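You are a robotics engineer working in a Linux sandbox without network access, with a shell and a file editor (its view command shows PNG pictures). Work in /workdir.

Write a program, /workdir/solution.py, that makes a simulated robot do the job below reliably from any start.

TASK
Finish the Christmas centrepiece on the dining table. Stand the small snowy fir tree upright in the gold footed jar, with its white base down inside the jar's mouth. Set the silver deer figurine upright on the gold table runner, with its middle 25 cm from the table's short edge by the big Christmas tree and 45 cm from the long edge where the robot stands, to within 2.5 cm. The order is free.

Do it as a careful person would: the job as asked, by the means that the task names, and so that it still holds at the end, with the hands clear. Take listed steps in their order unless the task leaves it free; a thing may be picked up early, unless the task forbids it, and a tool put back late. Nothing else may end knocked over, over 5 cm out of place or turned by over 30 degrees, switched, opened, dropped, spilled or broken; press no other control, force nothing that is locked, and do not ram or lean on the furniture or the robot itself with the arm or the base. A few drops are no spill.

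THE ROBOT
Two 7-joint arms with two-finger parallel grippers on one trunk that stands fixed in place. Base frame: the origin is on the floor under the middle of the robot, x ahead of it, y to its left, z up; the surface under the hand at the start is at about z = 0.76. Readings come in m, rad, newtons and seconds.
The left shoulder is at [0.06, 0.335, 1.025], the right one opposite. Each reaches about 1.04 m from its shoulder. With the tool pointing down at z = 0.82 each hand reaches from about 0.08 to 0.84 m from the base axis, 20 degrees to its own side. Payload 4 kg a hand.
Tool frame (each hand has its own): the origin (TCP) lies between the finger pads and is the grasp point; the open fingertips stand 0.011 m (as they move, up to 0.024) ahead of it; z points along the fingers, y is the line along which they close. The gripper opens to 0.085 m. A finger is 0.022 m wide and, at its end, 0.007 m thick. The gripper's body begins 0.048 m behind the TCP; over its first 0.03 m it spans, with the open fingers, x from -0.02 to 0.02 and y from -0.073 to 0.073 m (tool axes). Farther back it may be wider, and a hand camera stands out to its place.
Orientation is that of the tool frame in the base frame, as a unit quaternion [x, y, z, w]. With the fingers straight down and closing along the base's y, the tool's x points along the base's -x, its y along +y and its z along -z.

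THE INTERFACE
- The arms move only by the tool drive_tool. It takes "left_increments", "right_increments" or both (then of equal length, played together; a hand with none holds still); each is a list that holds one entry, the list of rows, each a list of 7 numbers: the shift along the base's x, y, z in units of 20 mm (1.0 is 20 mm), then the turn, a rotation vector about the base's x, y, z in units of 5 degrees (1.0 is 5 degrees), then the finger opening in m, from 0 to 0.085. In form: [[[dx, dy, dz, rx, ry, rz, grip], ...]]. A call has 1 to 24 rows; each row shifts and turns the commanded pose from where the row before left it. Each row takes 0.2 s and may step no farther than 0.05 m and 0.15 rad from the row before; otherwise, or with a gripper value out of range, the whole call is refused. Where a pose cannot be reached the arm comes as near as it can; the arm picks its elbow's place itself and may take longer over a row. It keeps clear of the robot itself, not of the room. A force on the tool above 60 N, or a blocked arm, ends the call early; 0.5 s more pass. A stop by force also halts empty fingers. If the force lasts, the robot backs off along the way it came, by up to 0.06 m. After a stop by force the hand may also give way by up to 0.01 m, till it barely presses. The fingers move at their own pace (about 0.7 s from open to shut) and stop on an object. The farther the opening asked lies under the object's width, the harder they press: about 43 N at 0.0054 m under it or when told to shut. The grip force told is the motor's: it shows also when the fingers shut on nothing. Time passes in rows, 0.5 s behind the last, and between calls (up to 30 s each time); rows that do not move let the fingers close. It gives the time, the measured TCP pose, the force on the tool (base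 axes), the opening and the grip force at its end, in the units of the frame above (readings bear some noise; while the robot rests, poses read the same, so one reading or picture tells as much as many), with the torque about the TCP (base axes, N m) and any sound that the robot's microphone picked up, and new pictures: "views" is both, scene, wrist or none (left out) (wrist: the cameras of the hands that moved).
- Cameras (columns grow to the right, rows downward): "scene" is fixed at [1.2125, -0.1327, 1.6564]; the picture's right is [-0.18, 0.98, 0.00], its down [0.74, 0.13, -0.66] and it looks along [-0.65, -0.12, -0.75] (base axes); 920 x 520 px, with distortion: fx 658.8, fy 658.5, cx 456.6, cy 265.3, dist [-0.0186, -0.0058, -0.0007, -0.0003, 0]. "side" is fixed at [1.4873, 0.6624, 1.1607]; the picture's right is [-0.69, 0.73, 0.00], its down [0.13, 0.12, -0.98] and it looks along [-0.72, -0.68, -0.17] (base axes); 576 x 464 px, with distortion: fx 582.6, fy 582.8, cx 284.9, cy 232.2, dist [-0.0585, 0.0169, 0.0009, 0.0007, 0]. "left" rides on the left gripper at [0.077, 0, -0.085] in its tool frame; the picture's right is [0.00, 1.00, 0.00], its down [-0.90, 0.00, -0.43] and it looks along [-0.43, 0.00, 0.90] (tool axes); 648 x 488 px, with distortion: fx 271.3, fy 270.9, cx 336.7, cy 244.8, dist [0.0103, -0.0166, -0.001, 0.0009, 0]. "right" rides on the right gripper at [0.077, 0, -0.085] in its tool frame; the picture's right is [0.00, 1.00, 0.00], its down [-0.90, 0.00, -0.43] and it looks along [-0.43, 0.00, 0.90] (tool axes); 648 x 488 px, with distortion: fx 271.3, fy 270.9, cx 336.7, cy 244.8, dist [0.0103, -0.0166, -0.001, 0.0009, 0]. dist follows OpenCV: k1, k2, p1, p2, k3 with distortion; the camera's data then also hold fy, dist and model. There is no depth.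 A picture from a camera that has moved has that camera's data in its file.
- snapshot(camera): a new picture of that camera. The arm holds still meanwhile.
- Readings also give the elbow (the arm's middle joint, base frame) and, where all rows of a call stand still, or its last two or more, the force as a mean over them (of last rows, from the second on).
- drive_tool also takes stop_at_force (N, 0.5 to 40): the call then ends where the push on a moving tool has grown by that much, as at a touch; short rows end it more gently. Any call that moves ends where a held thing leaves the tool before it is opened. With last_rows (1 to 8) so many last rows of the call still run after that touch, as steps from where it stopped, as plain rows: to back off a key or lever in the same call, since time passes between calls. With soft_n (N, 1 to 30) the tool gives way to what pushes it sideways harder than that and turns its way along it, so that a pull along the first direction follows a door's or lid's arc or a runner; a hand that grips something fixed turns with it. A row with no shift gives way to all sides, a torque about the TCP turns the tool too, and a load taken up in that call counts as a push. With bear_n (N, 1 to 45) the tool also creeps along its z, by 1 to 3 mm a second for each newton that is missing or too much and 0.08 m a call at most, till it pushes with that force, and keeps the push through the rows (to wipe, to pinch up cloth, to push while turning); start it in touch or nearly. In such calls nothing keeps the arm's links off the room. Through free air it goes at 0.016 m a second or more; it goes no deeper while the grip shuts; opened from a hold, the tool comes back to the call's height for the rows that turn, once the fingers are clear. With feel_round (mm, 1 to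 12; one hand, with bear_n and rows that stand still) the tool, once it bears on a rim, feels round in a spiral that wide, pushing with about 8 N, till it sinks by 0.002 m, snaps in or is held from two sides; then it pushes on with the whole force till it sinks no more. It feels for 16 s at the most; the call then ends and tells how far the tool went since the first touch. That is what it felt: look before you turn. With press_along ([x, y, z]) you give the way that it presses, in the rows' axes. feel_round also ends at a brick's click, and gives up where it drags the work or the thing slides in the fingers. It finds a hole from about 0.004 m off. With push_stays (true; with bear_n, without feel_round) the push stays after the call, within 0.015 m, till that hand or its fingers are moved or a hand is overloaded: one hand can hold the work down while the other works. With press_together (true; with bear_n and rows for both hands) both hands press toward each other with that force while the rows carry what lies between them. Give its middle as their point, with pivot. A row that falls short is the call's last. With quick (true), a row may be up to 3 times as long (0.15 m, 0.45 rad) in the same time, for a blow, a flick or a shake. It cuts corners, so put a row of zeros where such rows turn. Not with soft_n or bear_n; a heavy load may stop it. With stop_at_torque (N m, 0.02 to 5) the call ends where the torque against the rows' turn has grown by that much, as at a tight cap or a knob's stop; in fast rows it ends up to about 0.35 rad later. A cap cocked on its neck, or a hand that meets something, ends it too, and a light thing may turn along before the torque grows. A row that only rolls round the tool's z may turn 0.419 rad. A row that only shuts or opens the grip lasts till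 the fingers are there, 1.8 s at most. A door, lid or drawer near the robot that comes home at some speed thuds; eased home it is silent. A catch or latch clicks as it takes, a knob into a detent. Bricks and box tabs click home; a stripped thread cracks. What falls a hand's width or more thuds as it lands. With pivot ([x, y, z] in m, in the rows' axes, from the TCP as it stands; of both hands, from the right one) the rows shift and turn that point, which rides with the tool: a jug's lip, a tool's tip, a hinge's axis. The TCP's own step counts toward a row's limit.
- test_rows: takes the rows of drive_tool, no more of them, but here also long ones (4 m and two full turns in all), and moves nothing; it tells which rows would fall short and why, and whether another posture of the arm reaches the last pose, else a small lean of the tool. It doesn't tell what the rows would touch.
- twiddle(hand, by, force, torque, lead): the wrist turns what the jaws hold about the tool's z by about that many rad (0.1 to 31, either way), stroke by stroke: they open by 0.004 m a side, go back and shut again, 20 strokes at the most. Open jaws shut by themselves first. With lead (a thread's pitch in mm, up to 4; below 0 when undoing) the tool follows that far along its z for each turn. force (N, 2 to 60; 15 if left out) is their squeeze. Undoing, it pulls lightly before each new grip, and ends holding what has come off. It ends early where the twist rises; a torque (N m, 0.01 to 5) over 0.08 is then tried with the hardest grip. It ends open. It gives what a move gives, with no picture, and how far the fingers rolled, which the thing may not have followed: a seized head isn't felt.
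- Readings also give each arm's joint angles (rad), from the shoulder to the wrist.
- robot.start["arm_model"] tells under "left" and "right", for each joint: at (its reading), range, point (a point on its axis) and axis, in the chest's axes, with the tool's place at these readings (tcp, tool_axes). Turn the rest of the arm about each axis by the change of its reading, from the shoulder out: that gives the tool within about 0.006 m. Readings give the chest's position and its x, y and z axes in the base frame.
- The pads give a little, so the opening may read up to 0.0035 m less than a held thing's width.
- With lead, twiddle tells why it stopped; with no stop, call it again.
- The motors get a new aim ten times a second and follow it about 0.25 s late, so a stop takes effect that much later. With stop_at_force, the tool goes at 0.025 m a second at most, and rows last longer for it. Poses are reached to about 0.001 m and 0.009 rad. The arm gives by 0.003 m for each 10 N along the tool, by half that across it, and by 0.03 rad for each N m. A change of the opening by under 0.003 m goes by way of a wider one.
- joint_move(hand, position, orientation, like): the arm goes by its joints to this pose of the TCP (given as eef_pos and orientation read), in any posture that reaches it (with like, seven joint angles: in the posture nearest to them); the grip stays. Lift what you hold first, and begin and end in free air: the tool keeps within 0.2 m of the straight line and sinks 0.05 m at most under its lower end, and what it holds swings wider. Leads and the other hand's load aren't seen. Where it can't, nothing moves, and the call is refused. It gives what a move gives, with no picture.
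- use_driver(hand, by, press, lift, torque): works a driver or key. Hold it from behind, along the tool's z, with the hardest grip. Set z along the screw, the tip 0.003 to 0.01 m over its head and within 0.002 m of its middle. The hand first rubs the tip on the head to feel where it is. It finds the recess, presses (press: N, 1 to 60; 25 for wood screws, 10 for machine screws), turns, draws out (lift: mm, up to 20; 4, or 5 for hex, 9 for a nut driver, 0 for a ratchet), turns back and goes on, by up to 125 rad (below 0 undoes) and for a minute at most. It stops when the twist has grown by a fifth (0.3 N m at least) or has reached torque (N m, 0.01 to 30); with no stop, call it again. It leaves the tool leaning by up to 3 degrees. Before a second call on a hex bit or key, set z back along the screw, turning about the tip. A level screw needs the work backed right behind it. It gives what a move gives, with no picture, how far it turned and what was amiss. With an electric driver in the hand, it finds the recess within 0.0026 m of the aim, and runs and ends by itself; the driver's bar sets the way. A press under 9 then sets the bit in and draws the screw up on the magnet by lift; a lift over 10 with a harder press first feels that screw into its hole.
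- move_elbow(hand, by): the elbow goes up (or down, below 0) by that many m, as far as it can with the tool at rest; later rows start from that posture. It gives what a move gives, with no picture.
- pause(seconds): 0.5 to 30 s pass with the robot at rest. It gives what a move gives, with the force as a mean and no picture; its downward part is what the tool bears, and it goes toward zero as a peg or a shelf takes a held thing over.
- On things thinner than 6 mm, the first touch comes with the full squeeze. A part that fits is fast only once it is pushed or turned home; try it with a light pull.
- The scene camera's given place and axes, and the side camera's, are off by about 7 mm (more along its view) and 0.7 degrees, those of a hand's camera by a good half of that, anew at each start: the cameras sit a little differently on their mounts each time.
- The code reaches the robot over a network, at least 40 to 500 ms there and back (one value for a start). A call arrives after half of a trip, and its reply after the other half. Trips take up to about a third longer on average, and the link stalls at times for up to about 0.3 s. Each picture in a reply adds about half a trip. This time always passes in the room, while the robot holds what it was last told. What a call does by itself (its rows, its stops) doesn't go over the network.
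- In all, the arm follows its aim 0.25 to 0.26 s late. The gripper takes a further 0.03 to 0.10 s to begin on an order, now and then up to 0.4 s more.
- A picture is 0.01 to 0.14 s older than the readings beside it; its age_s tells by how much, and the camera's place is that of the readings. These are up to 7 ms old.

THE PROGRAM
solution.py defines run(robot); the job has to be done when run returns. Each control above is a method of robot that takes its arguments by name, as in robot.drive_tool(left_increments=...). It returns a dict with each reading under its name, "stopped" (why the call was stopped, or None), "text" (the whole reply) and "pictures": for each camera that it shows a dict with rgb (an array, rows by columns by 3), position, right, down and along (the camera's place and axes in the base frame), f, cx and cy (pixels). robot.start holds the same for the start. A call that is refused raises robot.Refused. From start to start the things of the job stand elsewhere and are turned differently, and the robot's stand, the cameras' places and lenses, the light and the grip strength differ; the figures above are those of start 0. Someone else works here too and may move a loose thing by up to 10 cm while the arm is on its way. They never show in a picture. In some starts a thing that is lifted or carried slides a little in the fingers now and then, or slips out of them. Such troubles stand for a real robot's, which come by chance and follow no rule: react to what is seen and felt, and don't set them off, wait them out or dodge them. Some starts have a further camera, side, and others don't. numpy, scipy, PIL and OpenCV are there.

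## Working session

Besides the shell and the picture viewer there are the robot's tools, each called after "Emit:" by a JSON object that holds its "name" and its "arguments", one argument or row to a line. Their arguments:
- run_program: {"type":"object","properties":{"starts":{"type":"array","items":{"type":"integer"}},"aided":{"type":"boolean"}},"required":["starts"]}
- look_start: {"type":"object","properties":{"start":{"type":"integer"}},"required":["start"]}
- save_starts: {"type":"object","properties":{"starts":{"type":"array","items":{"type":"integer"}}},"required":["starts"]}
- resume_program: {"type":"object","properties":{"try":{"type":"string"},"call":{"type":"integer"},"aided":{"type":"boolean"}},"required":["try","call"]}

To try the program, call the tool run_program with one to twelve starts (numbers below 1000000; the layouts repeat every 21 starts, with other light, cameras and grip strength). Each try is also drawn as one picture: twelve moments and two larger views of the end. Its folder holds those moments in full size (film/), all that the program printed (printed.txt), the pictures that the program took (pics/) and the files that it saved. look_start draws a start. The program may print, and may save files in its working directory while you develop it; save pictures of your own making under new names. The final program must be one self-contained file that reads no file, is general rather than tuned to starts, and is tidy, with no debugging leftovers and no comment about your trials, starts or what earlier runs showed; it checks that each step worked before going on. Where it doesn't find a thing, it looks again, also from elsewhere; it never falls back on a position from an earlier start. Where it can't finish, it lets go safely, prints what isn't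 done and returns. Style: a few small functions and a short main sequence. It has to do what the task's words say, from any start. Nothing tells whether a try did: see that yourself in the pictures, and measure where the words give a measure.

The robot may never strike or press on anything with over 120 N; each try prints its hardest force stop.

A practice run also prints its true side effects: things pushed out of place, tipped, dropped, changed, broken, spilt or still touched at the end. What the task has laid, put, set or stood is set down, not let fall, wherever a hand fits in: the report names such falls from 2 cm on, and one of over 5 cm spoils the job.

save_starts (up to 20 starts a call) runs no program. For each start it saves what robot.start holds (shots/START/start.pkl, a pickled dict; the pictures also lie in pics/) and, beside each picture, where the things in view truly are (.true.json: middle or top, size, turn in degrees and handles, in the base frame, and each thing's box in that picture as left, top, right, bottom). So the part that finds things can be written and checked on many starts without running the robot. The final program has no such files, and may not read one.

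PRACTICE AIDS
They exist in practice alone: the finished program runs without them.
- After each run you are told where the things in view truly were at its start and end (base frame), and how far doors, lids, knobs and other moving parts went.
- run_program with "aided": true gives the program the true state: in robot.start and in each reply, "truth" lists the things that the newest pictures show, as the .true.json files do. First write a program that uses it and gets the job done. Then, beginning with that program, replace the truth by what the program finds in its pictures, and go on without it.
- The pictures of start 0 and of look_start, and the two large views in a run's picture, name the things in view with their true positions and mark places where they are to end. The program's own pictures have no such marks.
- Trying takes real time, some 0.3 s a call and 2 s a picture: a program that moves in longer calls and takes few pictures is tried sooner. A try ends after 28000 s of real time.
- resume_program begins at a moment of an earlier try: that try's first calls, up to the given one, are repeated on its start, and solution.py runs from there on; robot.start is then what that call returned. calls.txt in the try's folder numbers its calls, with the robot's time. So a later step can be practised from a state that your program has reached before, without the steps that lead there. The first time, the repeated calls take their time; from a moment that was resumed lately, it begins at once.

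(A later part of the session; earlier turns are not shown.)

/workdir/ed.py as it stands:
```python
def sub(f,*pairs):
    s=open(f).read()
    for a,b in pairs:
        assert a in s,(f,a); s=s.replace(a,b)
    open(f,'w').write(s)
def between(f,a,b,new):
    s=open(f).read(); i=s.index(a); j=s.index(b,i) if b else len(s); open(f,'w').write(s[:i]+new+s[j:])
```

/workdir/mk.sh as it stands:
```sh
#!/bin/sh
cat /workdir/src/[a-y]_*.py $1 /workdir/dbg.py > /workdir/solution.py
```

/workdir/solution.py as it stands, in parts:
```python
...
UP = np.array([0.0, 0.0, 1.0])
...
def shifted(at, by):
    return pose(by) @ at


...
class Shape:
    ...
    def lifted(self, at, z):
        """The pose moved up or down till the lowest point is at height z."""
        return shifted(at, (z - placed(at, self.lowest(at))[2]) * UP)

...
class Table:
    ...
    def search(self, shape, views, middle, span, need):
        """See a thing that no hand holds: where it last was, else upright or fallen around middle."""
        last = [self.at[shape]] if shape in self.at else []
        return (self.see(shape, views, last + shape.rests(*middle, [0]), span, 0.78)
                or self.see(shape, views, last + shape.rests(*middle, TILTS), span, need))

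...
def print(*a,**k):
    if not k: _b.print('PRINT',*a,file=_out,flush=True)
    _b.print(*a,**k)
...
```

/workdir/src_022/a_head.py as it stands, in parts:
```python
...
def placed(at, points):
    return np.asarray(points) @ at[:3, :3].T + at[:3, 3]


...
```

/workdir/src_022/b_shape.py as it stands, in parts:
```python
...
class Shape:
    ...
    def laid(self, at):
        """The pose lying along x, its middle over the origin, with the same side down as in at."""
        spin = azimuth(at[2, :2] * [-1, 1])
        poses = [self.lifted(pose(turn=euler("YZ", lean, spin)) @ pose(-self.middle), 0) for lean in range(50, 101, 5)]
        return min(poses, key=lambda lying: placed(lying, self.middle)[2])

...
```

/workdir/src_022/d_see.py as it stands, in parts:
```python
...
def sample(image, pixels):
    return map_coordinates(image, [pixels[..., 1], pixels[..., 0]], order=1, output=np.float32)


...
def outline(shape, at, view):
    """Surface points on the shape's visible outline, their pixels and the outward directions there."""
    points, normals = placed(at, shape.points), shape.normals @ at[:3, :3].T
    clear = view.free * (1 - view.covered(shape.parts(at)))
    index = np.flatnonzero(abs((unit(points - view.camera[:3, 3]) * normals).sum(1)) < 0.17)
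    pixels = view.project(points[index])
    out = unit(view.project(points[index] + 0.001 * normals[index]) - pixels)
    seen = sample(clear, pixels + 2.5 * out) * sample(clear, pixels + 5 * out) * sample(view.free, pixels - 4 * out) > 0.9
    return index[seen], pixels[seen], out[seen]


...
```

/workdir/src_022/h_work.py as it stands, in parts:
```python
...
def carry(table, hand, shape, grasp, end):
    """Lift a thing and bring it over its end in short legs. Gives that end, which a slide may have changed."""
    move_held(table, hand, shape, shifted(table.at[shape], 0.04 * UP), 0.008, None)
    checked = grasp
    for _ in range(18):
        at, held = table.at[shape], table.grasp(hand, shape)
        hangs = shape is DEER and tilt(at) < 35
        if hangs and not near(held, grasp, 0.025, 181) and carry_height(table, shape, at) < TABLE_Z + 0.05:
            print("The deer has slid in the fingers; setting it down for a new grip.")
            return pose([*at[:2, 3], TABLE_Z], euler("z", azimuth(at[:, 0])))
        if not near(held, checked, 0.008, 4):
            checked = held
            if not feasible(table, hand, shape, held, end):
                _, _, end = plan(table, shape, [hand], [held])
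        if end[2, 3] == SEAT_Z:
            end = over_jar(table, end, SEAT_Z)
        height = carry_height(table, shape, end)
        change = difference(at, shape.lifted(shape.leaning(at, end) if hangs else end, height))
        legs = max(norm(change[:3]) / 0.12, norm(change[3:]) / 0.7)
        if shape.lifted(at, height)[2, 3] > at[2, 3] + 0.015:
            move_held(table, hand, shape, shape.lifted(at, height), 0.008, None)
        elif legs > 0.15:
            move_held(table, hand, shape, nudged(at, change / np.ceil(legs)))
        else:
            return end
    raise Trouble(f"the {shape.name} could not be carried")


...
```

```bash
cd /workdir; python - <<'E'
from ed import *
sub('src/b_shape.py',("return min(poses, key=lambda lying: placed(lying, self.middle)[2])","return min(poses, key=lambda lying: placed(lying, self.foot.mean(0))[2])"))
sub('src/d_see.py',("""    seen = sample(clear, pixels + 2.5 * out) * sample(clear, pixels + 5 * out) * sample(view.free, pixels - 4 * out) > 0.9
""","""    beside = sample(clear, pixels + 2.5 * out) * sample(clear, pixels + 5 * out)
    seen = beside * sample(view.free, pixels - 4 * out) > 0.9
"""))
E
for s in 153 154 156; do echo == $s; grep -E "PLAN|PRINT|left the tool|HELD" runs/022_start$s/out.txt | grep -v deer | cut -c1-210; done
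```

```text
== 153
PLAN fir left grasp [-0.027  0.01   0.232] hd 55 p 45 end [ 0.739 -0.147  0.822] yaw -70 tilt 0.0
PRINT Trying again: the fir is not where it was expected
PLAN fir left grasp [-0.027  0.01   0.232] hd 40 p 45 end [ 0.739 -0.147  0.822] yaw -70 tilt 0.0
HELD 229 fir [ 0.343 -0.156  0.799] yaw -176 tilt 6.4 | grasp [-0.024  0.01   0.231] hd 28 p 46 0.051 22.5 -0.53 q 0.90
  232 left [ 0.354 -0.142  1.17 ] hd -141 p 46 FAIL stopped in row 10 (left hand): the held thing left the tool; the commanded pose is now the measured one [  0.6  -0.  -78.2   0.1  -0.   -0.1] F [-0.2, 0.6, 0.
PRINT Trying again: the fir is not in the fingers
PLAN fir right grasp [0.026 0.089 0.161] hd -120 p 15 end [ 0.461 -0.202  0.76 ] yaw -150 tilt 0.0
HELD 331 fir [ 0.442 -0.117  0.835] yaw 131 tilt 68.3 | grasp [0.023 0.093 0.166] hd -117 p 16 0.0113 28.1 -0.86 q 0.89
HELD 340 fir [ 0.444 -0.12   0.976] yaw 131 tilt 68.2 | grasp [0.024 0.092 0.166] hd -117 p 16 0.0113 27.9 -1.1 q 0.86
HELD 352 fir [ 0.448 -0.146  0.965] yaw 173 tilt 47.1 | grasp [0.024 0.091 0.165] hd -117 p 16 0.0113 27.7 -0.67 q 0.77
HELD 372 fir [ 0.454 -0.173  0.951] yaw -167 tilt 24.1 | grasp [0.024 0.092 0.165] hd -117 p 16 0.0113 27.6 -0.76 q 0.81
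HELD 380 fir [ 0.458 -0.189  0.874] yaw -158 tilt 12.2 | grasp [0.025 0.092 0.164] hd -118 p 15 0.0113 27.9 -0.96 q 0.80
HELD 398 fir [ 0.46  -0.197  0.801] yaw -151 tilt 0.5 | grasp [0.024 0.093 0.165] hd -117 p 16 0.0113 27.3 -0.94 q 0.80
HELD 404 fir [ 0.459 -0.201  0.769] yaw -150 tilt 0.8 | grasp [0.024 0.094 0.166] hd -117 p 16 0.0113 28.1 -1.07 q 0.80
HELD 411 fir [ 0.459 -0.201  0.761] yaw -150 tilt 0.5 | grasp [0.024 0.094 0.165] hd -117 p 16 0.0113 28.3 0.96 q 0.82
PLAN fir left grasp [-0.027  0.01   0.232] hd 40 p 45 end [ 0.739 -0.147  0.822] yaw -70 tilt 0.0
HELD 499 fir [ 0.476 -0.212  0.803] yaw -149 tilt 3.9 | grasp [-0.024  0.009  0.227] hd 35 p 46 0.0504 24.4 -0.56 q 0.77
HELD 518 fir [ 0.477 -0.21   0.939] yaw -148 tilt 4.3 | grasp [-0.024  0.009  0.227] hd 34 p 45 0.0504 24.4 -0.65 q 0.74
HELD 544 fir [ 0.579 -0.193  0.94 ] yaw -122 tilt 6.2 | grasp [-0.024  0.007  0.226] hd 31 p 46 0.0483 26.4 -0.89 q 0.82
HELD 559 fir [ 0.658 -0.171  0.938] yaw -96 tilt 3.3 | grasp [-0.024  0.008  0.225] hd 31 p 46 0.0483 26.3 -0.86 q 0.79
HELD 592 fir [ 0.747 -0.139  0.934] yaw -70 tilt 2.3 | grasp [-0.026  0.006  0.225] hd 29 p 46 0.047 23.3 -0.9 q 0.80
HELD 620 fir [ 0.739 -0.147  0.911] yaw -70 tilt 0.2 | grasp [-0.026  0.006  0.226] hd 29 p 46 0.047 23.6 -1.02 q 0.80
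HELD 649 fir [ 0.74  -0.145  0.867] yaw -70 tilt 0.9 | grasp [-0.026  0.007  0.226] hd 28 p 45 0.047 23.3 -0.87 q 0.78
HELD 677 fir [ 0.739 -0.15   0.824] yaw -71 tilt 1.2 | grasp [-0.024  0.006  0.225] hd 30 p 47 0.047 23.1 -1.7 q 0.82
== 154
PLAN fir right grasp [-0.027  0.01   0.232] hd 70 p 45 end [ 0.789 -0.097  0.822] yaw -70 tilt 0.0
HELD 141 fir [ 0.504 -0.089  0.798] yaw -89 tilt 2.3 | grasp [-0.026  0.007  0.233] hd 67 p 45 0.0486 22.1 -0.9 q 0.89
  144 right [ 0.508 -0.073  1.171] hd -20 p 45 FAIL stopped in row 8 (right hand): the held thing left the tool; the commanded pose is now the measured one [ -0.5  -0.3 -92.1   0.3   0.1   0.4] F [0.2, -0.2, -0
PRINT Trying again: the fir is not in the fingers
PLAN fir left grasp [-0.025  0.002  0.23 ] hd -165 p 30 end [ 0.51  -0.151  0.76 ] yaw 60 tilt 0.0
HELD 243 fir [ 0.6   -0.028  0.827] yaw -147 tilt 67.3 | grasp [-0.027 -0.001  0.232] hd -163 p 37 0.0549 23.8 -0.7 q 0.81
HELD 252 fir [ 0.61  -0.016  0.952] yaw -141 tilt 61.9 | grasp [-0.024 -0.     0.228] hd -161 p 42 0.0549 23.0 -0.66 q 0.85
HELD 262 fir [ 0.612 -0.015  0.968] yaw -140 tilt 61.2 | grasp [-0.024  0.     0.228] hd -161 p 43 0.0549 23.1 -0.76 q 0.87
HELD 275 fir [ 0.594 -0.046  0.965] yaw -178 tilt 58.5 | grasp [-0.024 -0.     0.228] hd -160 p 43 0.0549 23.4 -0.69 q 0.86
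HELD 288 fir [ 0.577 -0.073  0.956] yaw 153 tilt 48.6 | grasp [-0.023 -0.001  0.229] hd -161 p 44 0.0549 22.9 -1.26 q 0.86
HELD 301 fir [ 0.559 -0.099  0.947] yaw 121 tilt 35.3 | grasp [-0.024  0.     0.228] hd -156 p 44 0.0549 22.7 -0.54 q 0.85
HELD 313 fir [ 0.533 -0.127  0.94 ] yaw 91 tilt 18.8 | grasp [-0.024  0.001  0.228] hd -156 p 45 0.0549 22.6 -1.02 q 0.89
HELD 322 fir [ 0.522 -0.141  0.869] yaw 76 tilt 9.7 | grasp [-0.024  0.     0.229] hd -156 p 45 0.0549 22.6 -0.88 q 0.89
HELD 330 fir [ 0.513 -0.151  0.799] yaw 59 tilt 0.6 | grasp [-0.024  0.001  0.229] hd -156 p 45 0.0549 22.5 -0.67 q 0.93
HELD 337 fir [ 0.51  -0.152  0.768] yaw 60 tilt 0.7 | grasp [-0.024  0.001  0.229] hd -156 p 45 0.0542 22.4 -0.69 q 0.93
HELD 343 fir [ 0.512 -0.152  0.758] yaw 60 tilt 0.5 | grasp [-0.024  0.     0.229] hd -156 p 45 0.0542 22.6 0.4 q 0.92
PLAN fir right grasp [-0.027  0.01   0.232] hd 55 p 45 end [ 0.789 -0.097  0.822] yaw -70 tilt 0.0
HELD 427 fir [ 0.493 -0.149  0.799] yaw 41 tilt 3.1 | grasp [-0.024 -0.001  0.23 ] hd 71 p 47 0.0429 23.5 -0.72 q 0.90
HELD 436 fir [ 0.487 -0.157  0.941] yaw 39 tilt 5.0 | grasp [-0.024 -0.005  0.227] hd 70 p 45 0.0407 23.3 -0.99 q 0.82
HELD 449 fir [ 0.589 -0.136  0.941] yaw -1 tilt 3.3 | grasp [-0.023 -0.008  0.227] hd 75 p 45 0.0399 20.9 -0.94 q 0.84
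HELD 466 fir [ 0.687 -0.117  0.938] yaw -35 tilt 2.4 | grasp [-0.024 -0.008  0.227] hd 75 p 45 0.0399 21.1 -0.7 q 0.78
HELD 498 fir [ 0.786 -0.098  0.935] yaw -70 tilt 0.7 | grasp [-0.024 -0.008  0.226] hd 75 p 44 0.0399 21.4 -0.86 q 0.88
HELD 510 fir [ 0.789 -0.097  0.911] yaw -70 tilt 0.5 | grasp [-0.025 -0.008  0.226] hd 74 p 44 0.0399 21.1 -0.82 q 0.89
HELD 522 fir [ 0.787 -0.097  0.867] yaw -70 tilt 0.2 | grasp [-0.024 -0.008  0.226] hd 75 p 44 0.0399 21.0 -0.86 q 0.86
HELD 536 fir [ 0.787 -0.1    0.822] yaw -70 tilt 0.7 | grasp [-0.024 -0.008  0.225] hd 76 p 44 0.0399 20.9 -1.31 q 0.88
== 156
PLAN fir left grasp [-0.027  0.01   0.232] hd 70 p 45 end [ 0.51  -0.162  0.76 ] yaw -60 tilt 0.0
HELD 139 fir [ 0.455 -0.239  0.798] yaw -175 tilt 1.4 | grasp [-0.025  0.008  0.232] hd 68 p 45 0.0485 25.0 -0.89 q 0.86
HELD 151 fir [ 0.484 -0.22   0.799] yaw -136 tilt 3.3 | grasp [-0.025  0.005  0.232] hd 65 p 47 0.0471 21.6 -0.61 q 0.91
HELD 164 fir [ 0.494 -0.189  0.801] yaw -98 tilt 1.2 | grasp [-0.025  0.006  0.23 ] hd 65 p 46 0.0471 22.0 -0.74 q 0.82
HELD 176 fir [ 0.505 -0.159  0.802] yaw -60 tilt 0.8 | grasp [-0.026  0.007  0.23 ] hd 65 p 46 0.0471 22.0 -1.15 q 0.90
HELD 182 fir [ 0.515 -0.157  0.766] yaw -66 tilt 0.8 | grasp [-0.025  0.002  0.231] hd 71 p 46 0.0438 23.0 -0.8 q 0.91
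HELD 188 fir [ 0.512 -0.162  0.764] yaw -61 tilt 0.3 | grasp [-0.025  0.002  0.229] hd 71 p 46 0.0438 23.4 2.56 q 0.89
PLAN fir right grasp [-0.027  0.01   0.232] hd 70 p 45 end [ 0.79  -0.198  0.822] yaw -70 tilt 0.0
HELD 264 fir [ 0.514 -0.147  0.797] yaw -61 tilt 1.5 | grasp [-0.025  0.008  0.233] hd 68 p 46 0.048 24.6 -0.73 q 0.91
  267 right [ 0.509 -0.128  1.172] hd 8 p 45 FAIL stopped in row 8 (right hand): the held thing left the tool; the commanded pose is now the measured one [  0.4   1.  -93.4   0.   -0.1  -0.1] F [-1.3, -0.3, 0.9
PRINT Trying again: the fir is not in the fingers
PLAN fir left grasp [-0.032  0.01   0.25 ] hd -135 p 15 end [ 0.566 -0.286  0.8  ] yaw -110 tilt 70.0
HELD 358 fir [ 0.53  -0.038  0.81 ] yaw -123 tilt 65.5 | grasp [-0.024  0.012  0.25 ] hd -140 p 20 0.0525 21.6 -0.15 q 0.87
  363 left [0.526 0.199 1.063] hd 177 p 70 FAIL stopped in row 16 (left hand): the held thing left the tool; the commanded pose is now the measured one [  0.4  -1.  -53.9  -0.3  -0.1  -0.3] F [-0.4, 0.3, 0.2] g
PRINT Trying again: the fir is not in the fingers
PLAN fir left grasp [-0.034  0.01   0.257] hd 150 p 15 end [ 0.517 -0.296  0.889] yaw 10 tilt 100.0
PRINT Trying again: the hand was stopped on its way to the fir
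PLAN fir left grasp [-0.034  0.01   0.257] hd 150 p 15 end [ 0.517 -0.296  0.889] yaw 10 tilt 100.0
  513 left [0.639 0.359 0.946] hd 83 p 69 FAIL stopped in row 5 (left hand): the held thing left the tool; the commanded pose is now the measured one [ 1.9  1.5  1.6 -0.1 -0.  -0.2] F [0.7, -0.4, -0.6] gap 0.00
PRINT Trying again: the fir is not in the fingers
PLAN fir left grasp [-0.034  0.01   0.257] hd 150 p 15 end [ 0.516 -0.296  0.889] yaw 10 tilt 100.0
PRINT Trying again: the hand was stopped on its way to the fir
PLAN fir left grasp [-0.034  0.01   0.257] hd 150 p 15 end [ 0.517 -0.296  0.889] yaw 10 tilt 100.0
HELD 651 fir [0.447 0.214 0.844] yaw -76 tilt 64.8 | grasp [-0.026 -0.002  0.26 ] hd 141 p 11 0.0331 23.0 -0.74 q 0.94
  655 left [0.64  0.358 1.116] hd 78 p 69 FAIL stopped in row 16 (left hand): the held thing left the tool; the commanded pose is now the measured one [  0.5   0.7 -63.5  -0.2   0.1   0.4] F [-0.7, -0.9, 0.6] g
PRINT Trying again: the fir is not in the fingers
PLAN fir right grasp [-0.025  0.008  0.235] hd 55 p 15 end [ 0.51  -0.162  0.76 ] yaw -90 tilt 0.0
HELD 750 fir [0.47  0.234 0.863] yaw -161 tilt 94.6 | grasp [-0.027  0.01   0.236] hd 56 p 16 0.051 26.0 -0.62 q 0.91
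HELD 759 fir [0.469 0.236 1.043] yaw -162 tilt 96.0 | grasp [-0.024  0.011  0.236] hd 57 p 16 0.051 25.1 -0.96 q 0.90
HELD 769 fir [0.482 0.133 1.018] yaw -86 tilt 70.9 | grasp [-0.026  0.01   0.234] hd 56 p 16 0.0504 24.9 -0.81 q 0.90
HELD 780 fir [0.496 0.031 0.997] yaw -80 tilt 46.7 | grasp [-0.027  0.008  0.234] hd 55 p 17 0.0504 25.5 -0.9 q 0.88
HELD 790 fir [ 0.504 -0.065  0.983] yaw -85 tilt 23.2 | grasp [-0.027  0.007  0.235] hd 57 p 17 0.0504 25.1 -1.02 q 0.79
HELD 808 fir [ 0.507 -0.11   0.891] yaw -87 tilt 12.2 | grasp [-0.027  0.008  0.234] hd 56 p 17 0.0504 25.2 -0.84 q 0.85
HELD 816 fir [ 0.514 -0.155  0.802] yaw -91 tilt 1.5 | grasp [-0.027  0.008  0.234] hd 57 p 17 0.05 23.8 -0.75 q 0.88
HELD 821 fir [ 0.511 -0.161  0.766] yaw -90 tilt 1.6 | grasp [-0.028  0.006  0.235] hd 57 p 16 0.05 23.7 -0.71 q 0.91
HELD 826 fir [ 0.511 -0.161  0.76 ] yaw -89 tilt 0.7 | grasp [-0.028  0.007  0.235] hd 56 p 16 0.05 23.8 -0.95 q 0.89
PLAN fir right grasp [-0.027  0.01   0.232] hd 70 p 45 end [ 0.79  -0.198  0.822] yaw -70 tilt 0.0
HELD 1072 fir [ 0.518 -0.152  0.798] yaw -89 tilt 2.2 | grasp [-0.026  0.008  0.233] hd 67 p 46 0.0483 23.9 -0.76 q 0.93
HELD 1080 fir [ 0.53  -0.15   0.937] yaw -89 tilt 4.2 | grasp [-0.024  0.005  0.234] hd 65 p 48 0.0474 21.6 -1.04 q 0.88
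HELD 1092 fir [ 0.635 -0.159  0.939] yaw -82 tilt 6.8 | grasp [-0.025  0.003  0.233] hd 62 p 51 0.0458 24.7 -0.77 q 0.86
HELD 1105 fir [ 0.714 -0.179  0.936] yaw -76 tilt 3.7 | grasp [-0.025  0.003  0.233] hd 61 p 51 0.0458 25.4 -0.59 q 0.88
HELD 1118 fir [ 0.786 -0.199  0.938] yaw -70 tilt 0.8 | grasp [-0.026  0.003  0.233] hd 62 p 50 0.0458 24.5 -0.83 q 0.89
HELD 1128 fir [ 0.795 -0.193  0.912] yaw -76 tilt 1.0 | grasp [-0.026 -0.002  0.232] hd 67 p 51 0.0432 25.6 -0.77 q 0.88
HELD 1140 fir [ 0.793 -0.198  0.912] yaw -69 tilt 0.4 | grasp [-0.026 -0.004  0.231] hd 66 p 51 0.0424 23.5 -0.92 q 0.85
HELD 1151 fir [ 0.79  -0.201  0.866] yaw -70 tilt 0.9 | grasp [-0.025 -0.005  0.23 ] hd 67 p 51 0.0424 23.3 -0.69 q 0.88
HELD 1164 fir [ 0.789 -0.198  0.824] yaw -70 tilt 0.1 | grasp [-0.025 -0.004  0.23 ] hd 67 p 51 0.0424 23.5 -1.49 q 0.88
```

```bash
cd /workdir; python - <<'E'
from ed import *
sub('src/h_work.py',("shifted(table.at[shape], 0.04 * UP), 0.008, None)","shifted(table.at[shape], 0.04 * UP), force=None)"),
("shape.lifted(at, height), 0.008, None)","shape.lifted(at, height), force=None)"))
E
cat src/[a-y]_*.py > solution.py
python - <<'E'
import ast,re,collections
s=open('/workdir/solution.py').read(); t=ast.parse(s)
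words=collections.Counter(re.findall(r'\w+',s))
defs=set()
for n in ast.walk(t):
    if isinstance(n,(ast.FunctionDef,ast.ClassDef)): defs.add(n.name)
    if isinstance(n,ast.alias): defs.add(n.asname or n.name)
    if isinstance(n,ast.Name) and isinstance(n.ctx,ast.Store): defs.add(n.id)
loads=collections.Counter([n.id for n in ast.walk(t) if isinstance(n,ast.Name) and isinstance(n.ctx,ast.Load)]+[n.attr for n in ast.walk(t) if isinstance(n,ast.Attribute) and isinstance(n.ctx,ast.Load)])
print('unused',[d for d in defs if not loads[d]])
for f in ast.walk(t):
    if isinstance(f,ast.FunctionDef):
        L={n.id for n in ast.walk(f) if isinstance(n,ast.Name) and isinstance(n.ctx,ast.Load)}
        S={n.id for n in ast.walk(f) if isinstance(n,ast.Name) and isinstance(n.ctx,ast.Store)}|{a.arg for a in f.args.args}
        if S-L-{'_','self'}: print(f.name,S-L-{'_','self'})
print('attrs',[n.attr for n in ast.walk(t) if isinstance(n,ast.Attribute) and isinstance(n.ctx,ast.Store) and not loads[n.attr]])
print('long',[i+1 for i,l in enumerate(s.split('\n')) if len(l)>120], 'triple blank','\n\n\n\n' in s,'trailing',bool(re.search(r' +\n',s)))
print([ (f.name,f.end_lineno-f.lineno+1) for f in ast.walk(t) if isinstance(f,ast.FunctionDef) and f.end_lineno-f.lineno>20])
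print('open(' in s,'truth' in s,'pickle' in s, len(s.split('\n')))
E
timeout 550 python t14.py lying 2>&1 | tail -8
```

```text
unused ['run', '__init__', '_']
attrs []
long [] triple blank False trailing False
[('calibrate', 23), ('carry', 26), ('transfer', 23)]
False False False 861
lying {'rr': 36, 'rlr': 1, 'rl': 3, 'lr': 19, 'r': 1}
```

Emit:
{"name": "run_program", "arguments": {
  "starts": [159,160,161,162,163,164,165,166,167,168,169,170]
}}

```text
start 159: the program ran to its end; ended at 614 s after 350 calls; force stops 0; side effects: none; picture: runs/023_start159/film.png
truly, at the start (base frame, m): small snowy fir tree middle [0.453, -0.172, 0.905], turned -90.0 degrees; jar top [0.74, -0.198, 0.803], turned -90.0 degrees; deer figurine middle [0.289, 0.131, 0.844], turned -90.0 degrees; table runner middle [0.746, -0.663, 0.761], its own corners [[0.573, 0.255, 0.761], [0.572, -1.577, 0.761], [0.917, -1.579, 0.761], [0.917, 0.252, 0.761]], 100% lying open; jar lid middle [0.67, -0.307, 0.816], turned -50.0 degrees; pine sprig middle [0.781, -0.353, 0.913], turned -115.0 degrees; hammered ball ornament middle [0.616, -0.447, 0.798], turned -120.0 degrees; footed jar middle [0.74, -0.198, 0.829], turned -90.0 degrees
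truly, at the end (base frame, m): small snowy fir tree middle [0.734, -0.169, 0.967], turned -71.0 degrees; deer figurine middle [0.704, 0.099, 0.845], turned 169.0 degrees; table runner middle [0.746, -0.663, 0.761], its own corners [[0.573, 0.255, 0.761], [0.572, -1.577, 0.761], [0.917, -1.579, 0.761], [0.917, 0.252, 0.761]], 100% lying open
Trying again: the deer is not where it was expected

start 160: the program ran to its end; ended at 571 s after 351 calls; force stops 0; side effects: none; picture: runs/023_start160/film.png
truly, at the start (base frame, m): small snowy fir tree middle [0.402, -0.206, 0.905], turned 87.0 degrees; jar top [0.79, -0.148, 0.803], turned -90.0 degrees; deer figurine middle [0.402, 0.197, 0.844], turned -90.0 degrees; table runner middle [0.796, -0.613, 0.761], its own corners [[0.622, 0.305, 0.761], [0.622, -1.526, 0.761], [0.967, -1.529, 0.761], [0.967, 0.302, 0.761]], 100% lying open; glitter bauble middle [0.446, 0.513, 1.035], turned -11.0 degrees; jar lid middle [0.72, -0.257, 0.816], turned -50.0 degrees; hammered ball ornament middle [0.666, -0.397, 0.798], turned -120.0 degrees; pine sprig middle [0.831, -0.303, 0.913], turned -115.0 degrees
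truly, at the end (base frame, m): small snowy fir tree middle [0.776, -0.123, 0.967], turned -55.0 degrees; deer figurine middle [0.75, 0.15, 0.845], turned 170.0 degrees; table runner middle [0.796, -0.613, 0.761], its own corners [[0.622, 0.305, 0.761], [0.622, -1.526, 0.761], [0.967, -1.529, 0.761], [0.967, 0.302, 0.761]], 100% lying open; glitter bauble middle [0.446, 0.513, 1.035], turned -11.0 degrees; bauble middle [0.352, 0.663, 1.229], turned -31.0 degrees
Trying again: the deer is not where it was expected

start 161: the program ran to its end; ended at 551 s after 329 calls; force stops 0; side effects: none; picture: runs/023_start161/film.png
truly, at the start (base frame, m): small snowy fir tree middle [0.453, -0.172, 0.905], turned -90.0 degrees; jar top [0.74, -0.198, 0.803], turned -90.0 degrees; deer figurine middle [0.339, 0.091, 0.844], turned -90.0 degrees; table runner middle [0.746, -0.663, 0.761], its own corners [[0.572, 0.255, 0.761], [0.572, -1.576, 0.761], [0.917, -1.579, 0.761], [0.917, 0.252, 0.761]], 100% lying open; glitter bauble middle [0.396, 0.463, 1.035], turned -11.0 degrees; jar lid middle [0.67, -0.307, 0.816], turned -50.0 degrees; hammered ball ornament middle [0.616, -0.447, 0.798], turned -120.0 degrees; pine sprig middle [0.781, -0.353, 0.913], turned -115.0 degrees; bauble middle [0.294, 0.561, 0.912], turned -28.0 degrees
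truly, at the end (base frame, m): small snowy fir tree middle [0.734, -0.171, 0.968], turned -70.0 degrees; deer figurine middle [0.7, 0.099, 0.846], turned 169.0 degrees; table runner middle [0.746, -0.663, 0.761], its own corners [[0.572, 0.255, 0.761], [0.572, -1.576, 0.761], [0.917, -1.579, 0.761], [0.917, 0.252, 0.761]], 100% lying open; glitter bauble middle [0.396, 0.463, 1.035], turned -11.0 degrees; bauble middle [0.532, 0.601, 1.322], turned 10.0 degrees; bauble middle [0.302, 0.613, 1.229], turned -31.0 degrees; glitter bauble middle [0.37, 0.613, 1.346], turned -20.0 degrees
Trying again: the deer has moved

start 162: the program ran to its end; ended at 541 s after 303 calls; force stops 0; side effects: none; picture: runs/023_start162/film.png
truly, at the start (base frame, m): small snowy fir tree middle [0.471, -0.126, 0.905], turned 76.0 degrees; jar top [0.79, -0.098, 0.803], turned -90.0 degrees; deer figurine middle [0.377, 0.283, 0.844], turned -90.0 degrees; table runner middle [0.796, -0.563, 0.761], its own corners [[0.623, 0.355, 0.761], [0.622, -1.477, 0.761], [0.967, -1.479, 0.761], [0.967, 0.352, 0.761]], 100% lying open; glitter bauble middle [0.446, 0.563, 1.035], turned -11.0 degrees; jar lid middle [0.72, -0.207, 0.816], turned -50.0 degrees; footed jar middle [0.79, -0.098, 0.829], turned -90.0 degrees; pine sprig middle [0.831, -0.253, 0.913], turned -115.0 degrees; hammered ball ornament middle [0.666, -0.347, 0.798], turned -120.0 degrees
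truly, at the end (base frame, m): small snowy fir tree middle [0.784, -0.07, 0.967], turned -70.0 degrees; deer figurine middle [0.749, 0.198, 0.846], turned 169.0 degrees; table runner middle [0.796, -0.563, 0.761], its own corners [[0.622, 0.354, 0.761], [0.622, -1.477, 0.761], [0.967, -1.479, 0.761], [0.967, 0.352, 0.761]], 100% lying open; glitter bauble middle [0.446, 0.563, 1.035], turned -11.0 degrees

start 163: the program ran to its end; ended at 445 s after 303 calls; force stops 0; side effects: none; picture: runs/023_start163/film.png
truly, at the start (base frame, m): small snowy fir tree middle [0.43, -0.18, 0.905], turned 71.0 degrees; jar top [0.79, -0.148, 0.803], turned -90.0 degrees; deer figurine middle [0.342, 0.17, 0.844], turned -90.0 degrees; table runner middle [0.796, -0.613, 0.761], its own corners [[0.623, 0.305, 0.761], [0.622, -1.527, 0.761], [0.967, -1.529, 0.761], [0.967, 0.302, 0.761]], 100% lying open; glitter bauble middle [0.446, 0.513, 1.035], turned -11.0 degrees; hammered ball ornament middle [0.666, -0.397, 0.798], turned -120.0 degrees; jar lid middle [0.72, -0.257, 0.816], turned -50.0 degrees; pine sprig middle [0.831, -0.303, 0.913], turned -115.0 degrees; footed jar middle [0.79, -0.148, 0.829], turned -90.0 degrees; tuft of snow batting middle [0.816, -0.332, 0.823]; marbled platter middle [0.754, -0.559, 0.986], turned -87.0 degrees; toy sleigh middle [0.807, -0.349, 0.831], turned -115.0 degrees; plate easel middle [0.727, -0.56, 0.925], turned -87.0 degrees
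truly, at the end (base frame, m): small snowy fir tree middle [0.783, -0.121, 0.967], turned -70.0 degrees; deer figurine middle [0.75, 0.148, 0.846], turned 169.0 degrees; table runner middle [0.796, -0.613, 0.761], its own corners [[0.623, 0.305, 0.761], [0.622, -1.527, 0.761], [0.967, -1.529, 0.761], [0.967, 0.302, 0.761]], 100% lying open; glitter bauble middle [0.446, 0.513, 1.035], turned -11.0 degrees; bauble middle [0.352, 0.663, 1.229], turned -31.0 degrees

start 164: the program ran to its end; ended at 450 s after 296 calls; force stops 0; side effects: none; picture: runs/023_start164/film.png
truly, at the start (base frame, m): small snowy fir tree middle [0.469, -0.217, 0.905], turned -84.0 degrees; deer figurine middle [0.451, 0.02, 0.844], turned -90.0 degrees; table runner middle [0.846, -0.663, 0.761], its own corners [[0.673, 0.255, 0.761], [0.672, -1.577, 0.761], [1.017, -1.579, 0.761], [1.017, 0.252, 0.761]], 100% lying open; glitter bauble middle [0.496, 0.463, 1.035], turned -11.0 degrees; hammered ball ornament middle [0.716, -0.447, 0.798], turned -120.0 degrees; bauble middle [0.394, 0.561, 0.912], turned -28.0 degrees; jar lid middle [0.77, -0.307, 0.816], turned -50.0 degrees
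truly, at the end (base frame, m): small snowy fir tree middle [0.834, -0.17, 0.967], turned -70.0 degrees; deer figurine middle [0.799, 0.099, 0.846], turned 168.0 degrees; table runner middle [0.846, -0.663, 0.761], its own corners [[0.673, 0.255, 0.761], [0.672, -1.577, 0.761], [1.017, -1.579, 0.761], [1.017, 0.252, 0.761]], 100% lying open; glitter bauble middle [0.496, 0.463, 1.035], turned -11.0 degrees

start 165: the program ran to its end; ended at 533 s after 292 calls; force stops 0; side effects: none; picture: runs/023_start165/film.png
truly, at the start (base frame, m): small snowy fir tree middle [0.553, -0.122, 0.905], turned -90.0 degrees; deer figurine middle [0.432, 0.222, 0.844], turned -90.0 degrees; table runner middle [0.846, -0.613, 0.761], its own corners [[0.672, 0.305, 0.761], [0.672, -1.526, 0.761], [1.017, -1.529, 0.761], [1.017, 0.302, 0.761]], 100% lying open; hammered ball ornament middle [0.716, -0.397, 0.798], turned -120.0 degrees; jar lid middle [0.77, -0.257, 0.816], turned -50.0 degrees; glitter bauble middle [0.496, 0.513, 1.035], turned -11.0 degrees; pine sprig middle [0.881, -0.303, 0.913], turned -115.0 degrees; footed jar middle [0.84, -0.148, 0.829], turned -90.0 degrees; tuft of snow batting middle [0.866, -0.332, 0.823]; toy sleigh middle [0.857, -0.349, 0.831], turned -115.0 degrees
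truly, at the end (base frame, m): small snowy fir tree middle [0.826, -0.122, 0.966], turned -55.0 degrees; deer figurine middle [0.799, 0.15, 0.846], turned 169.0 degrees; table runner middle [0.846, -0.613, 0.761], its own corners [[0.672, 0.305, 0.761], [0.672, -1.526, 0.761], [1.017, -1.529, 0.761], [1.017, 0.302, 0.761]], 100% lying open; glitter bauble middle [0.496, 0.513, 1.035], turned -11.0 degrees

start 166: the program ran to its end; ended at 502 s after 307 calls; force stops 0; side effects: none; picture: runs/023_start166/film.png
truly, at the start (base frame, m): small snowy fir tree middle [0.421, -0.25, 0.905], turned 89.0 degrees; jar top [0.79, -0.198, 0.803], turned -90.0 degrees; deer figurine middle [0.358, 0.027, 0.844], turned -90.0 degrees; table runner middle [0.796, -0.663, 0.761], its own corners [[0.623, 0.255, 0.761], [0.622, -1.577, 0.761], [0.967, -1.579, 0.761], [0.967, 0.252, 0.761]], 100% lying open
truly, at the end (base frame, m): small snowy fir tree middle [0.778, -0.174, 0.967], turned -55.0 degrees; deer figurine middle [0.751, 0.1, 0.845], turned 170.0 degrees; table runner middle [0.796, -0.663, 0.761], its own corners [[0.623, 0.255, 0.761], [0.622, -1.577, 0.761], [0.967, -1.579, 0.761], [0.967, 0.252, 0.761]], 100% lying open; bauble middle [0.352, 0.613, 1.229], turned -31.0 degrees; glitter bauble middle [0.42, 0.613, 1.346], turned -20.0 degrees

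start 167: the program ran to its end; ended at 589 s after 312 calls; force stops 0; side effects: none; picture: runs/023_start167/film.png
truly, at the start (base frame, m): small snowy fir tree middle [0.467, -0.181, 0.905], turned 74.0 degrees; jar top [0.84, -0.148, 0.803], turned -90.0 degrees; deer figurine middle [0.402, 0.142, 0.844], turned -90.0 degrees; table runner middle [0.846, -0.613, 0.761], its own corners [[0.672, 0.305, 0.761], [0.672, -1.526, 0.761], [1.017, -1.529, 0.761], [1.017, 0.302, 0.761]], 100% lying open; hammered ball ornament middle [0.716, -0.397, 0.798], turned -120.0 degrees; glitter bauble middle [0.496, 0.513, 1.035], turned -11.0 degrees; jar lid middle [0.77, -0.257, 0.816], turned -50.0 degrees; pine sprig middle [0.881, -0.303, 0.913], turned -115.0 degrees; footed jar middle [0.84, -0.148, 0.829], turned -90.0 degrees; tuft of snow batting middle [0.866, -0.332, 0.823]; toy sleigh middle [0.857, -0.349, 0.831], turned -115.0 degrees
truly, at the end (base frame, m): small snowy fir tree middle [0.827, -0.124, 0.966], turned -55.0 degrees; deer figurine middle [0.799, 0.147, 0.846], turned 169.0 degrees; table runner middle [0.846, -0.613, 0.761], its own corners [[0.672, 0.305, 0.761], [0.672, -1.526, 0.761], [1.017, -1.529, 0.761], [1.017, 0.302, 0.761]], 100% lying open; glitter bauble middle [0.496, 0.513, 1.035], turned -11.0 degrees; bauble middle [0.402, 0.663, 1.229], turned -31.0 degrees

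start 168: the program ran to its end; ended at 1803 s after 957 calls; force stops 0; side effects: none; picture: runs/023_start168/film.png
truly, at the start (base frame, m): small snowy fir tree middle [0.553, -0.172, 0.905], turned -90.0 degrees; jar top [0.84, -0.198, 0.803], turned -90.0 degrees; deer figurine middle [0.418, 0.036, 0.844], turned -90.0 degrees; table runner middle [0.846, -0.663, 0.761], its own corners [[0.673, 0.255, 0.761], [0.672, -1.577, 0.761], [1.017, -1.579, 0.761], [1.017, 0.252, 0.761]], 100% lying open; glitter bauble middle [0.496, 0.463, 1.035], turned -11.0 degrees; hammered ball ornament middle [0.716, -0.447, 0.798], turned -120.0 degrees; jar lid middle [0.77, -0.307, 0.816], turned -50.0 degrees; pine sprig middle [0.881, -0.353, 0.913], turned -115.0 degrees
truly, at the end (base frame, m): small snowy fir tree middle [0.835, -0.171, 0.967], turned -72.0 degrees; deer figurine middle [0.801, 0.098, 0.846], turned 169.0 degrees; table runner middle [0.846, -0.663, 0.761], its own corners [[0.673, 0.254, 0.761], [0.672, -1.577, 0.761], [1.017, -1.579, 0.761], [1.017, 0.252, 0.761]], 100% lying open; glitter bauble middle [0.496, 0.463, 1.035], turned -11.0 degrees; bauble middle [0.402, 0.613, 1.229], turned -31.0 degrees; bauble middle [0.632, 0.601, 1.322], turned 10.0 degrees
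Trying again: the fir is not in the fingers
Trying again: the fir is not in the fingers
The deer has slid in the fingers; setting it down for a new grip.

start 169: the program ran to its end; ended at 483 s after 293 calls; force stops 0; side effects: none; picture: runs/023_start169/film.png
truly, at the start (base frame, m): small snowy fir tree middle [0.453, -0.172, 0.905], turned -90.0 degrees; deer figurine middle [0.309, 0.179, 0.844], turned -90.0 degrees; table runner middle [0.746, -0.663, 0.761], its own corners [[0.573, 0.255, 0.761], [0.572, -1.577, 0.761], [0.917, -1.579, 0.761], [0.917, 0.252, 0.761]], 100% lying open; glitter bauble middle [0.396, 0.463, 1.035], turned -11.0 degrees; jar lid middle [0.67, -0.307, 0.816], turned -50.0 degrees; pine sprig middle [0.781, -0.353, 0.913], turned -115.0 degrees; footed jar middle [0.74, -0.198, 0.829], turned -90.0 degrees; hammered ball ornament middle [0.616, -0.447, 0.798], turned -120.0 degrees; tuft of snow batting middle [0.766, -0.382, 0.823]; toy sleigh middle [0.757, -0.399, 0.831], turned -115.0 degrees; marbled platter middle [0.704, -0.609, 0.986], turned -87.0 degrees; bauble middle [0.294, 0.561, 0.912], turned -28.0 degrees
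truly, at the end (base frame, m): small snowy fir tree middle [0.734, -0.169, 0.968], turned -70.0 degrees; deer figurine middle [0.702, 0.1, 0.845], turned 169.0 degrees; table runner middle [0.746, -0.663, 0.761], its own corners [[0.573, 0.255, 0.761], [0.572, -1.577, 0.761], [0.917, -1.579, 0.761], [0.917, 0.252, 0.761]], 100% lying open; glitter bauble middle [0.396, 0.463, 1.035], turned -11.0 degrees; bauble middle [0.302, 0.613, 1.229], turned -31.0 degrees

start 170: the program ran to its end; ended at 513 s after 335 calls; force stops 0; side effects: none; picture: runs/023_start170/film.png
truly, at the start (base frame, m): small snowy fir tree middle [0.553, -0.122, 0.905], turned -90.0 degrees; jar top [0.84, -0.148, 0.803], turned -90.0 degrees; deer figurine middle [0.469, 0.164, 0.844], turned -90.0 degrees; table runner middle [0.846, -0.613, 0.761], its own corners [[0.673, 0.305, 0.761], [0.672, -1.527, 0.761], [1.017, -1.529, 0.761], [1.017, 0.302, 0.761]], 100% lying open; glitter bauble middle [0.496, 0.513, 1.035], turned -11.0 degrees; hammered ball ornament middle [0.716, -0.397, 0.798], turned -120.0 degrees; jar lid middle [0.77, -0.257, 0.816], turned -50.0 degrees; pine sprig middle [0.881, -0.303, 0.913], turned -115.0 degrees; footed jar middle [0.84, -0.148, 0.829], turned -90.0 degrees; tuft of snow batting middle [0.866, -0.332, 0.823]
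truly, at the end (base frame, m): small snowy fir tree middle [0.833, -0.12, 0.967], turned -73.0 degrees; deer figurine middle [0.801, 0.146, 0.846], turned 169.0 degrees; table runner middle [0.846, -0.613, 0.761], its own corners [[0.673, 0.305, 0.761], [0.672, -1.527, 0.761], [1.017, -1.529, 0.761], [1.017, 0.302, 0.761]], 100% lying open; glitter bauble middle [0.496, 0.513, 1.035], turned -11.0 degrees
Trying again: the deer is not where it was expected
```

View /workdir/runs/023_start168/film.png

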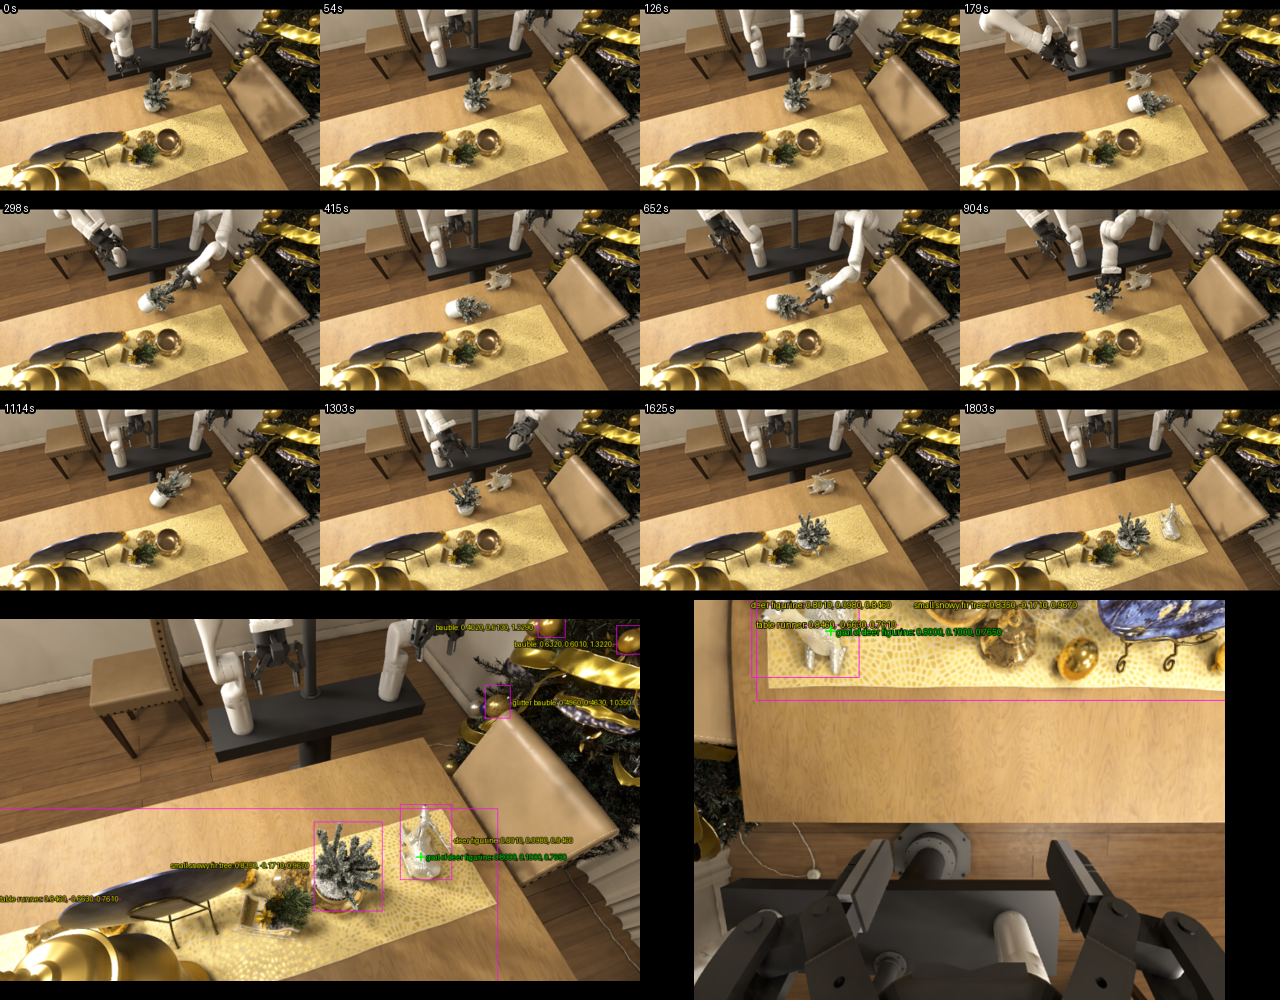

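View /workdir/runs/023_start159/film.png

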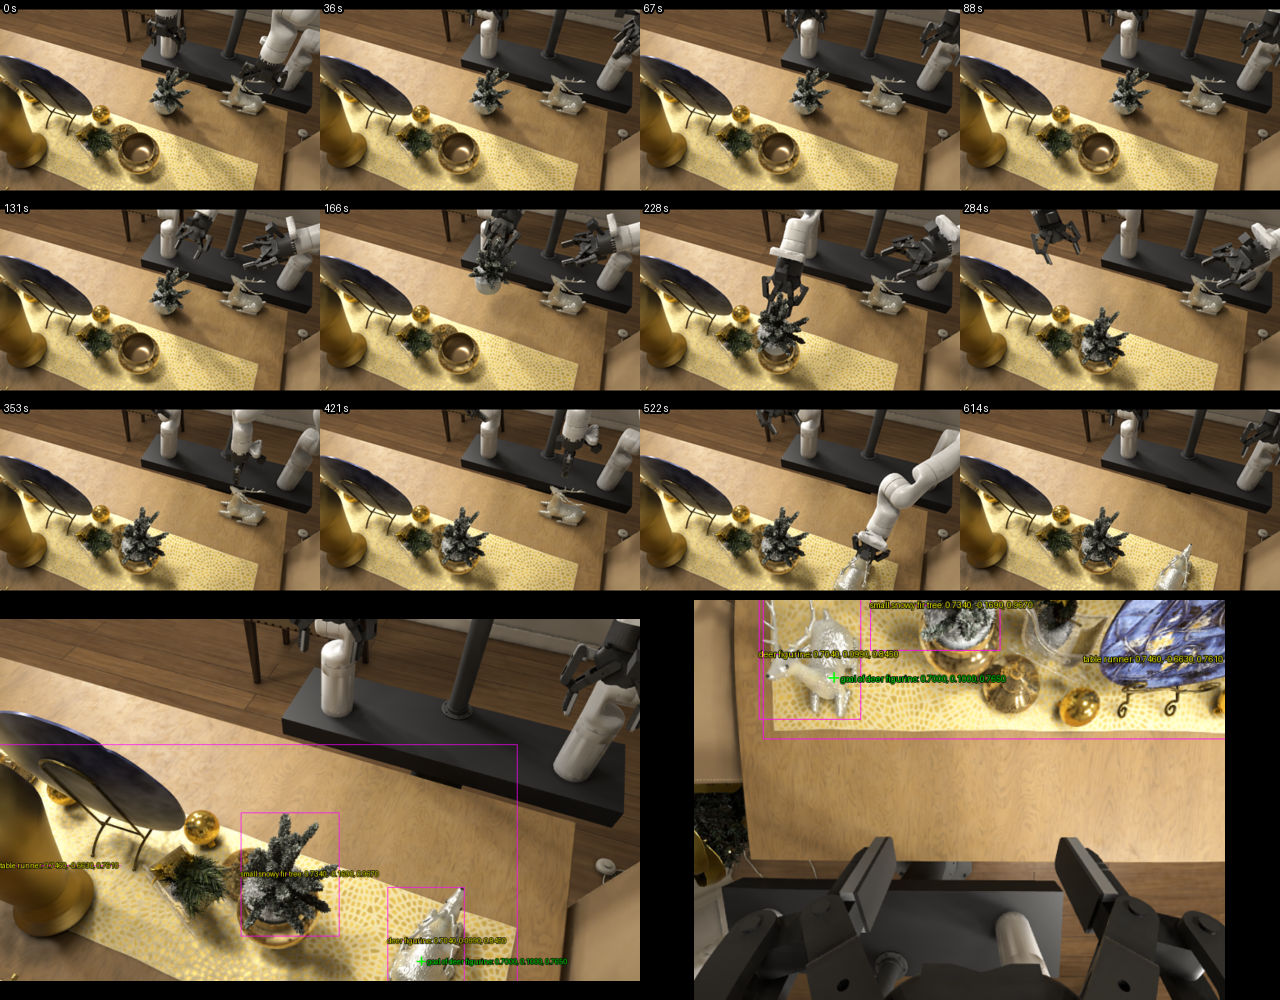

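```bash
cd /workdir; ls runs/023_start168; cat runs/023_start168/printed.txt; head -5 runs/023_start168/calls.txt | cut -c1-250; for s in $(seq 159 170); do echo == $s; grep -iE "left the tool|thud|block|stopped" runs/023_start$s/calls.txt | cut -c1-200 | head -8; done
```

```text
calls.txt
film
film.png
pics
printed.txt
solution.py
Trying again: the fir is not in the fingers
Trying again: the fir is not in the fingers
The deer has slid in the fingers; setting it down for a new grip.
1 1.2 s drive_tool
2 2.9 s drive_tool
3 4.1 s drive_tool
4 13.6 s joint_move
5 14.8 s drive_tool
== 159
== 160
== 161
== 162
== 163
== 164
== 165
== 166
== 167
== 168
== 169
== 170
```

```bash
cd /workdir; cp solution.py final_023.py; cp -r src src_023; ./mk.sh; tail -3 solution.py
```

```text
    try: _run(robot)
    except Exception: log(_tb.format_exc()); print('CRASH')
    finally: _pk.dump(_LOG,open('log.pkl','wb'))
```

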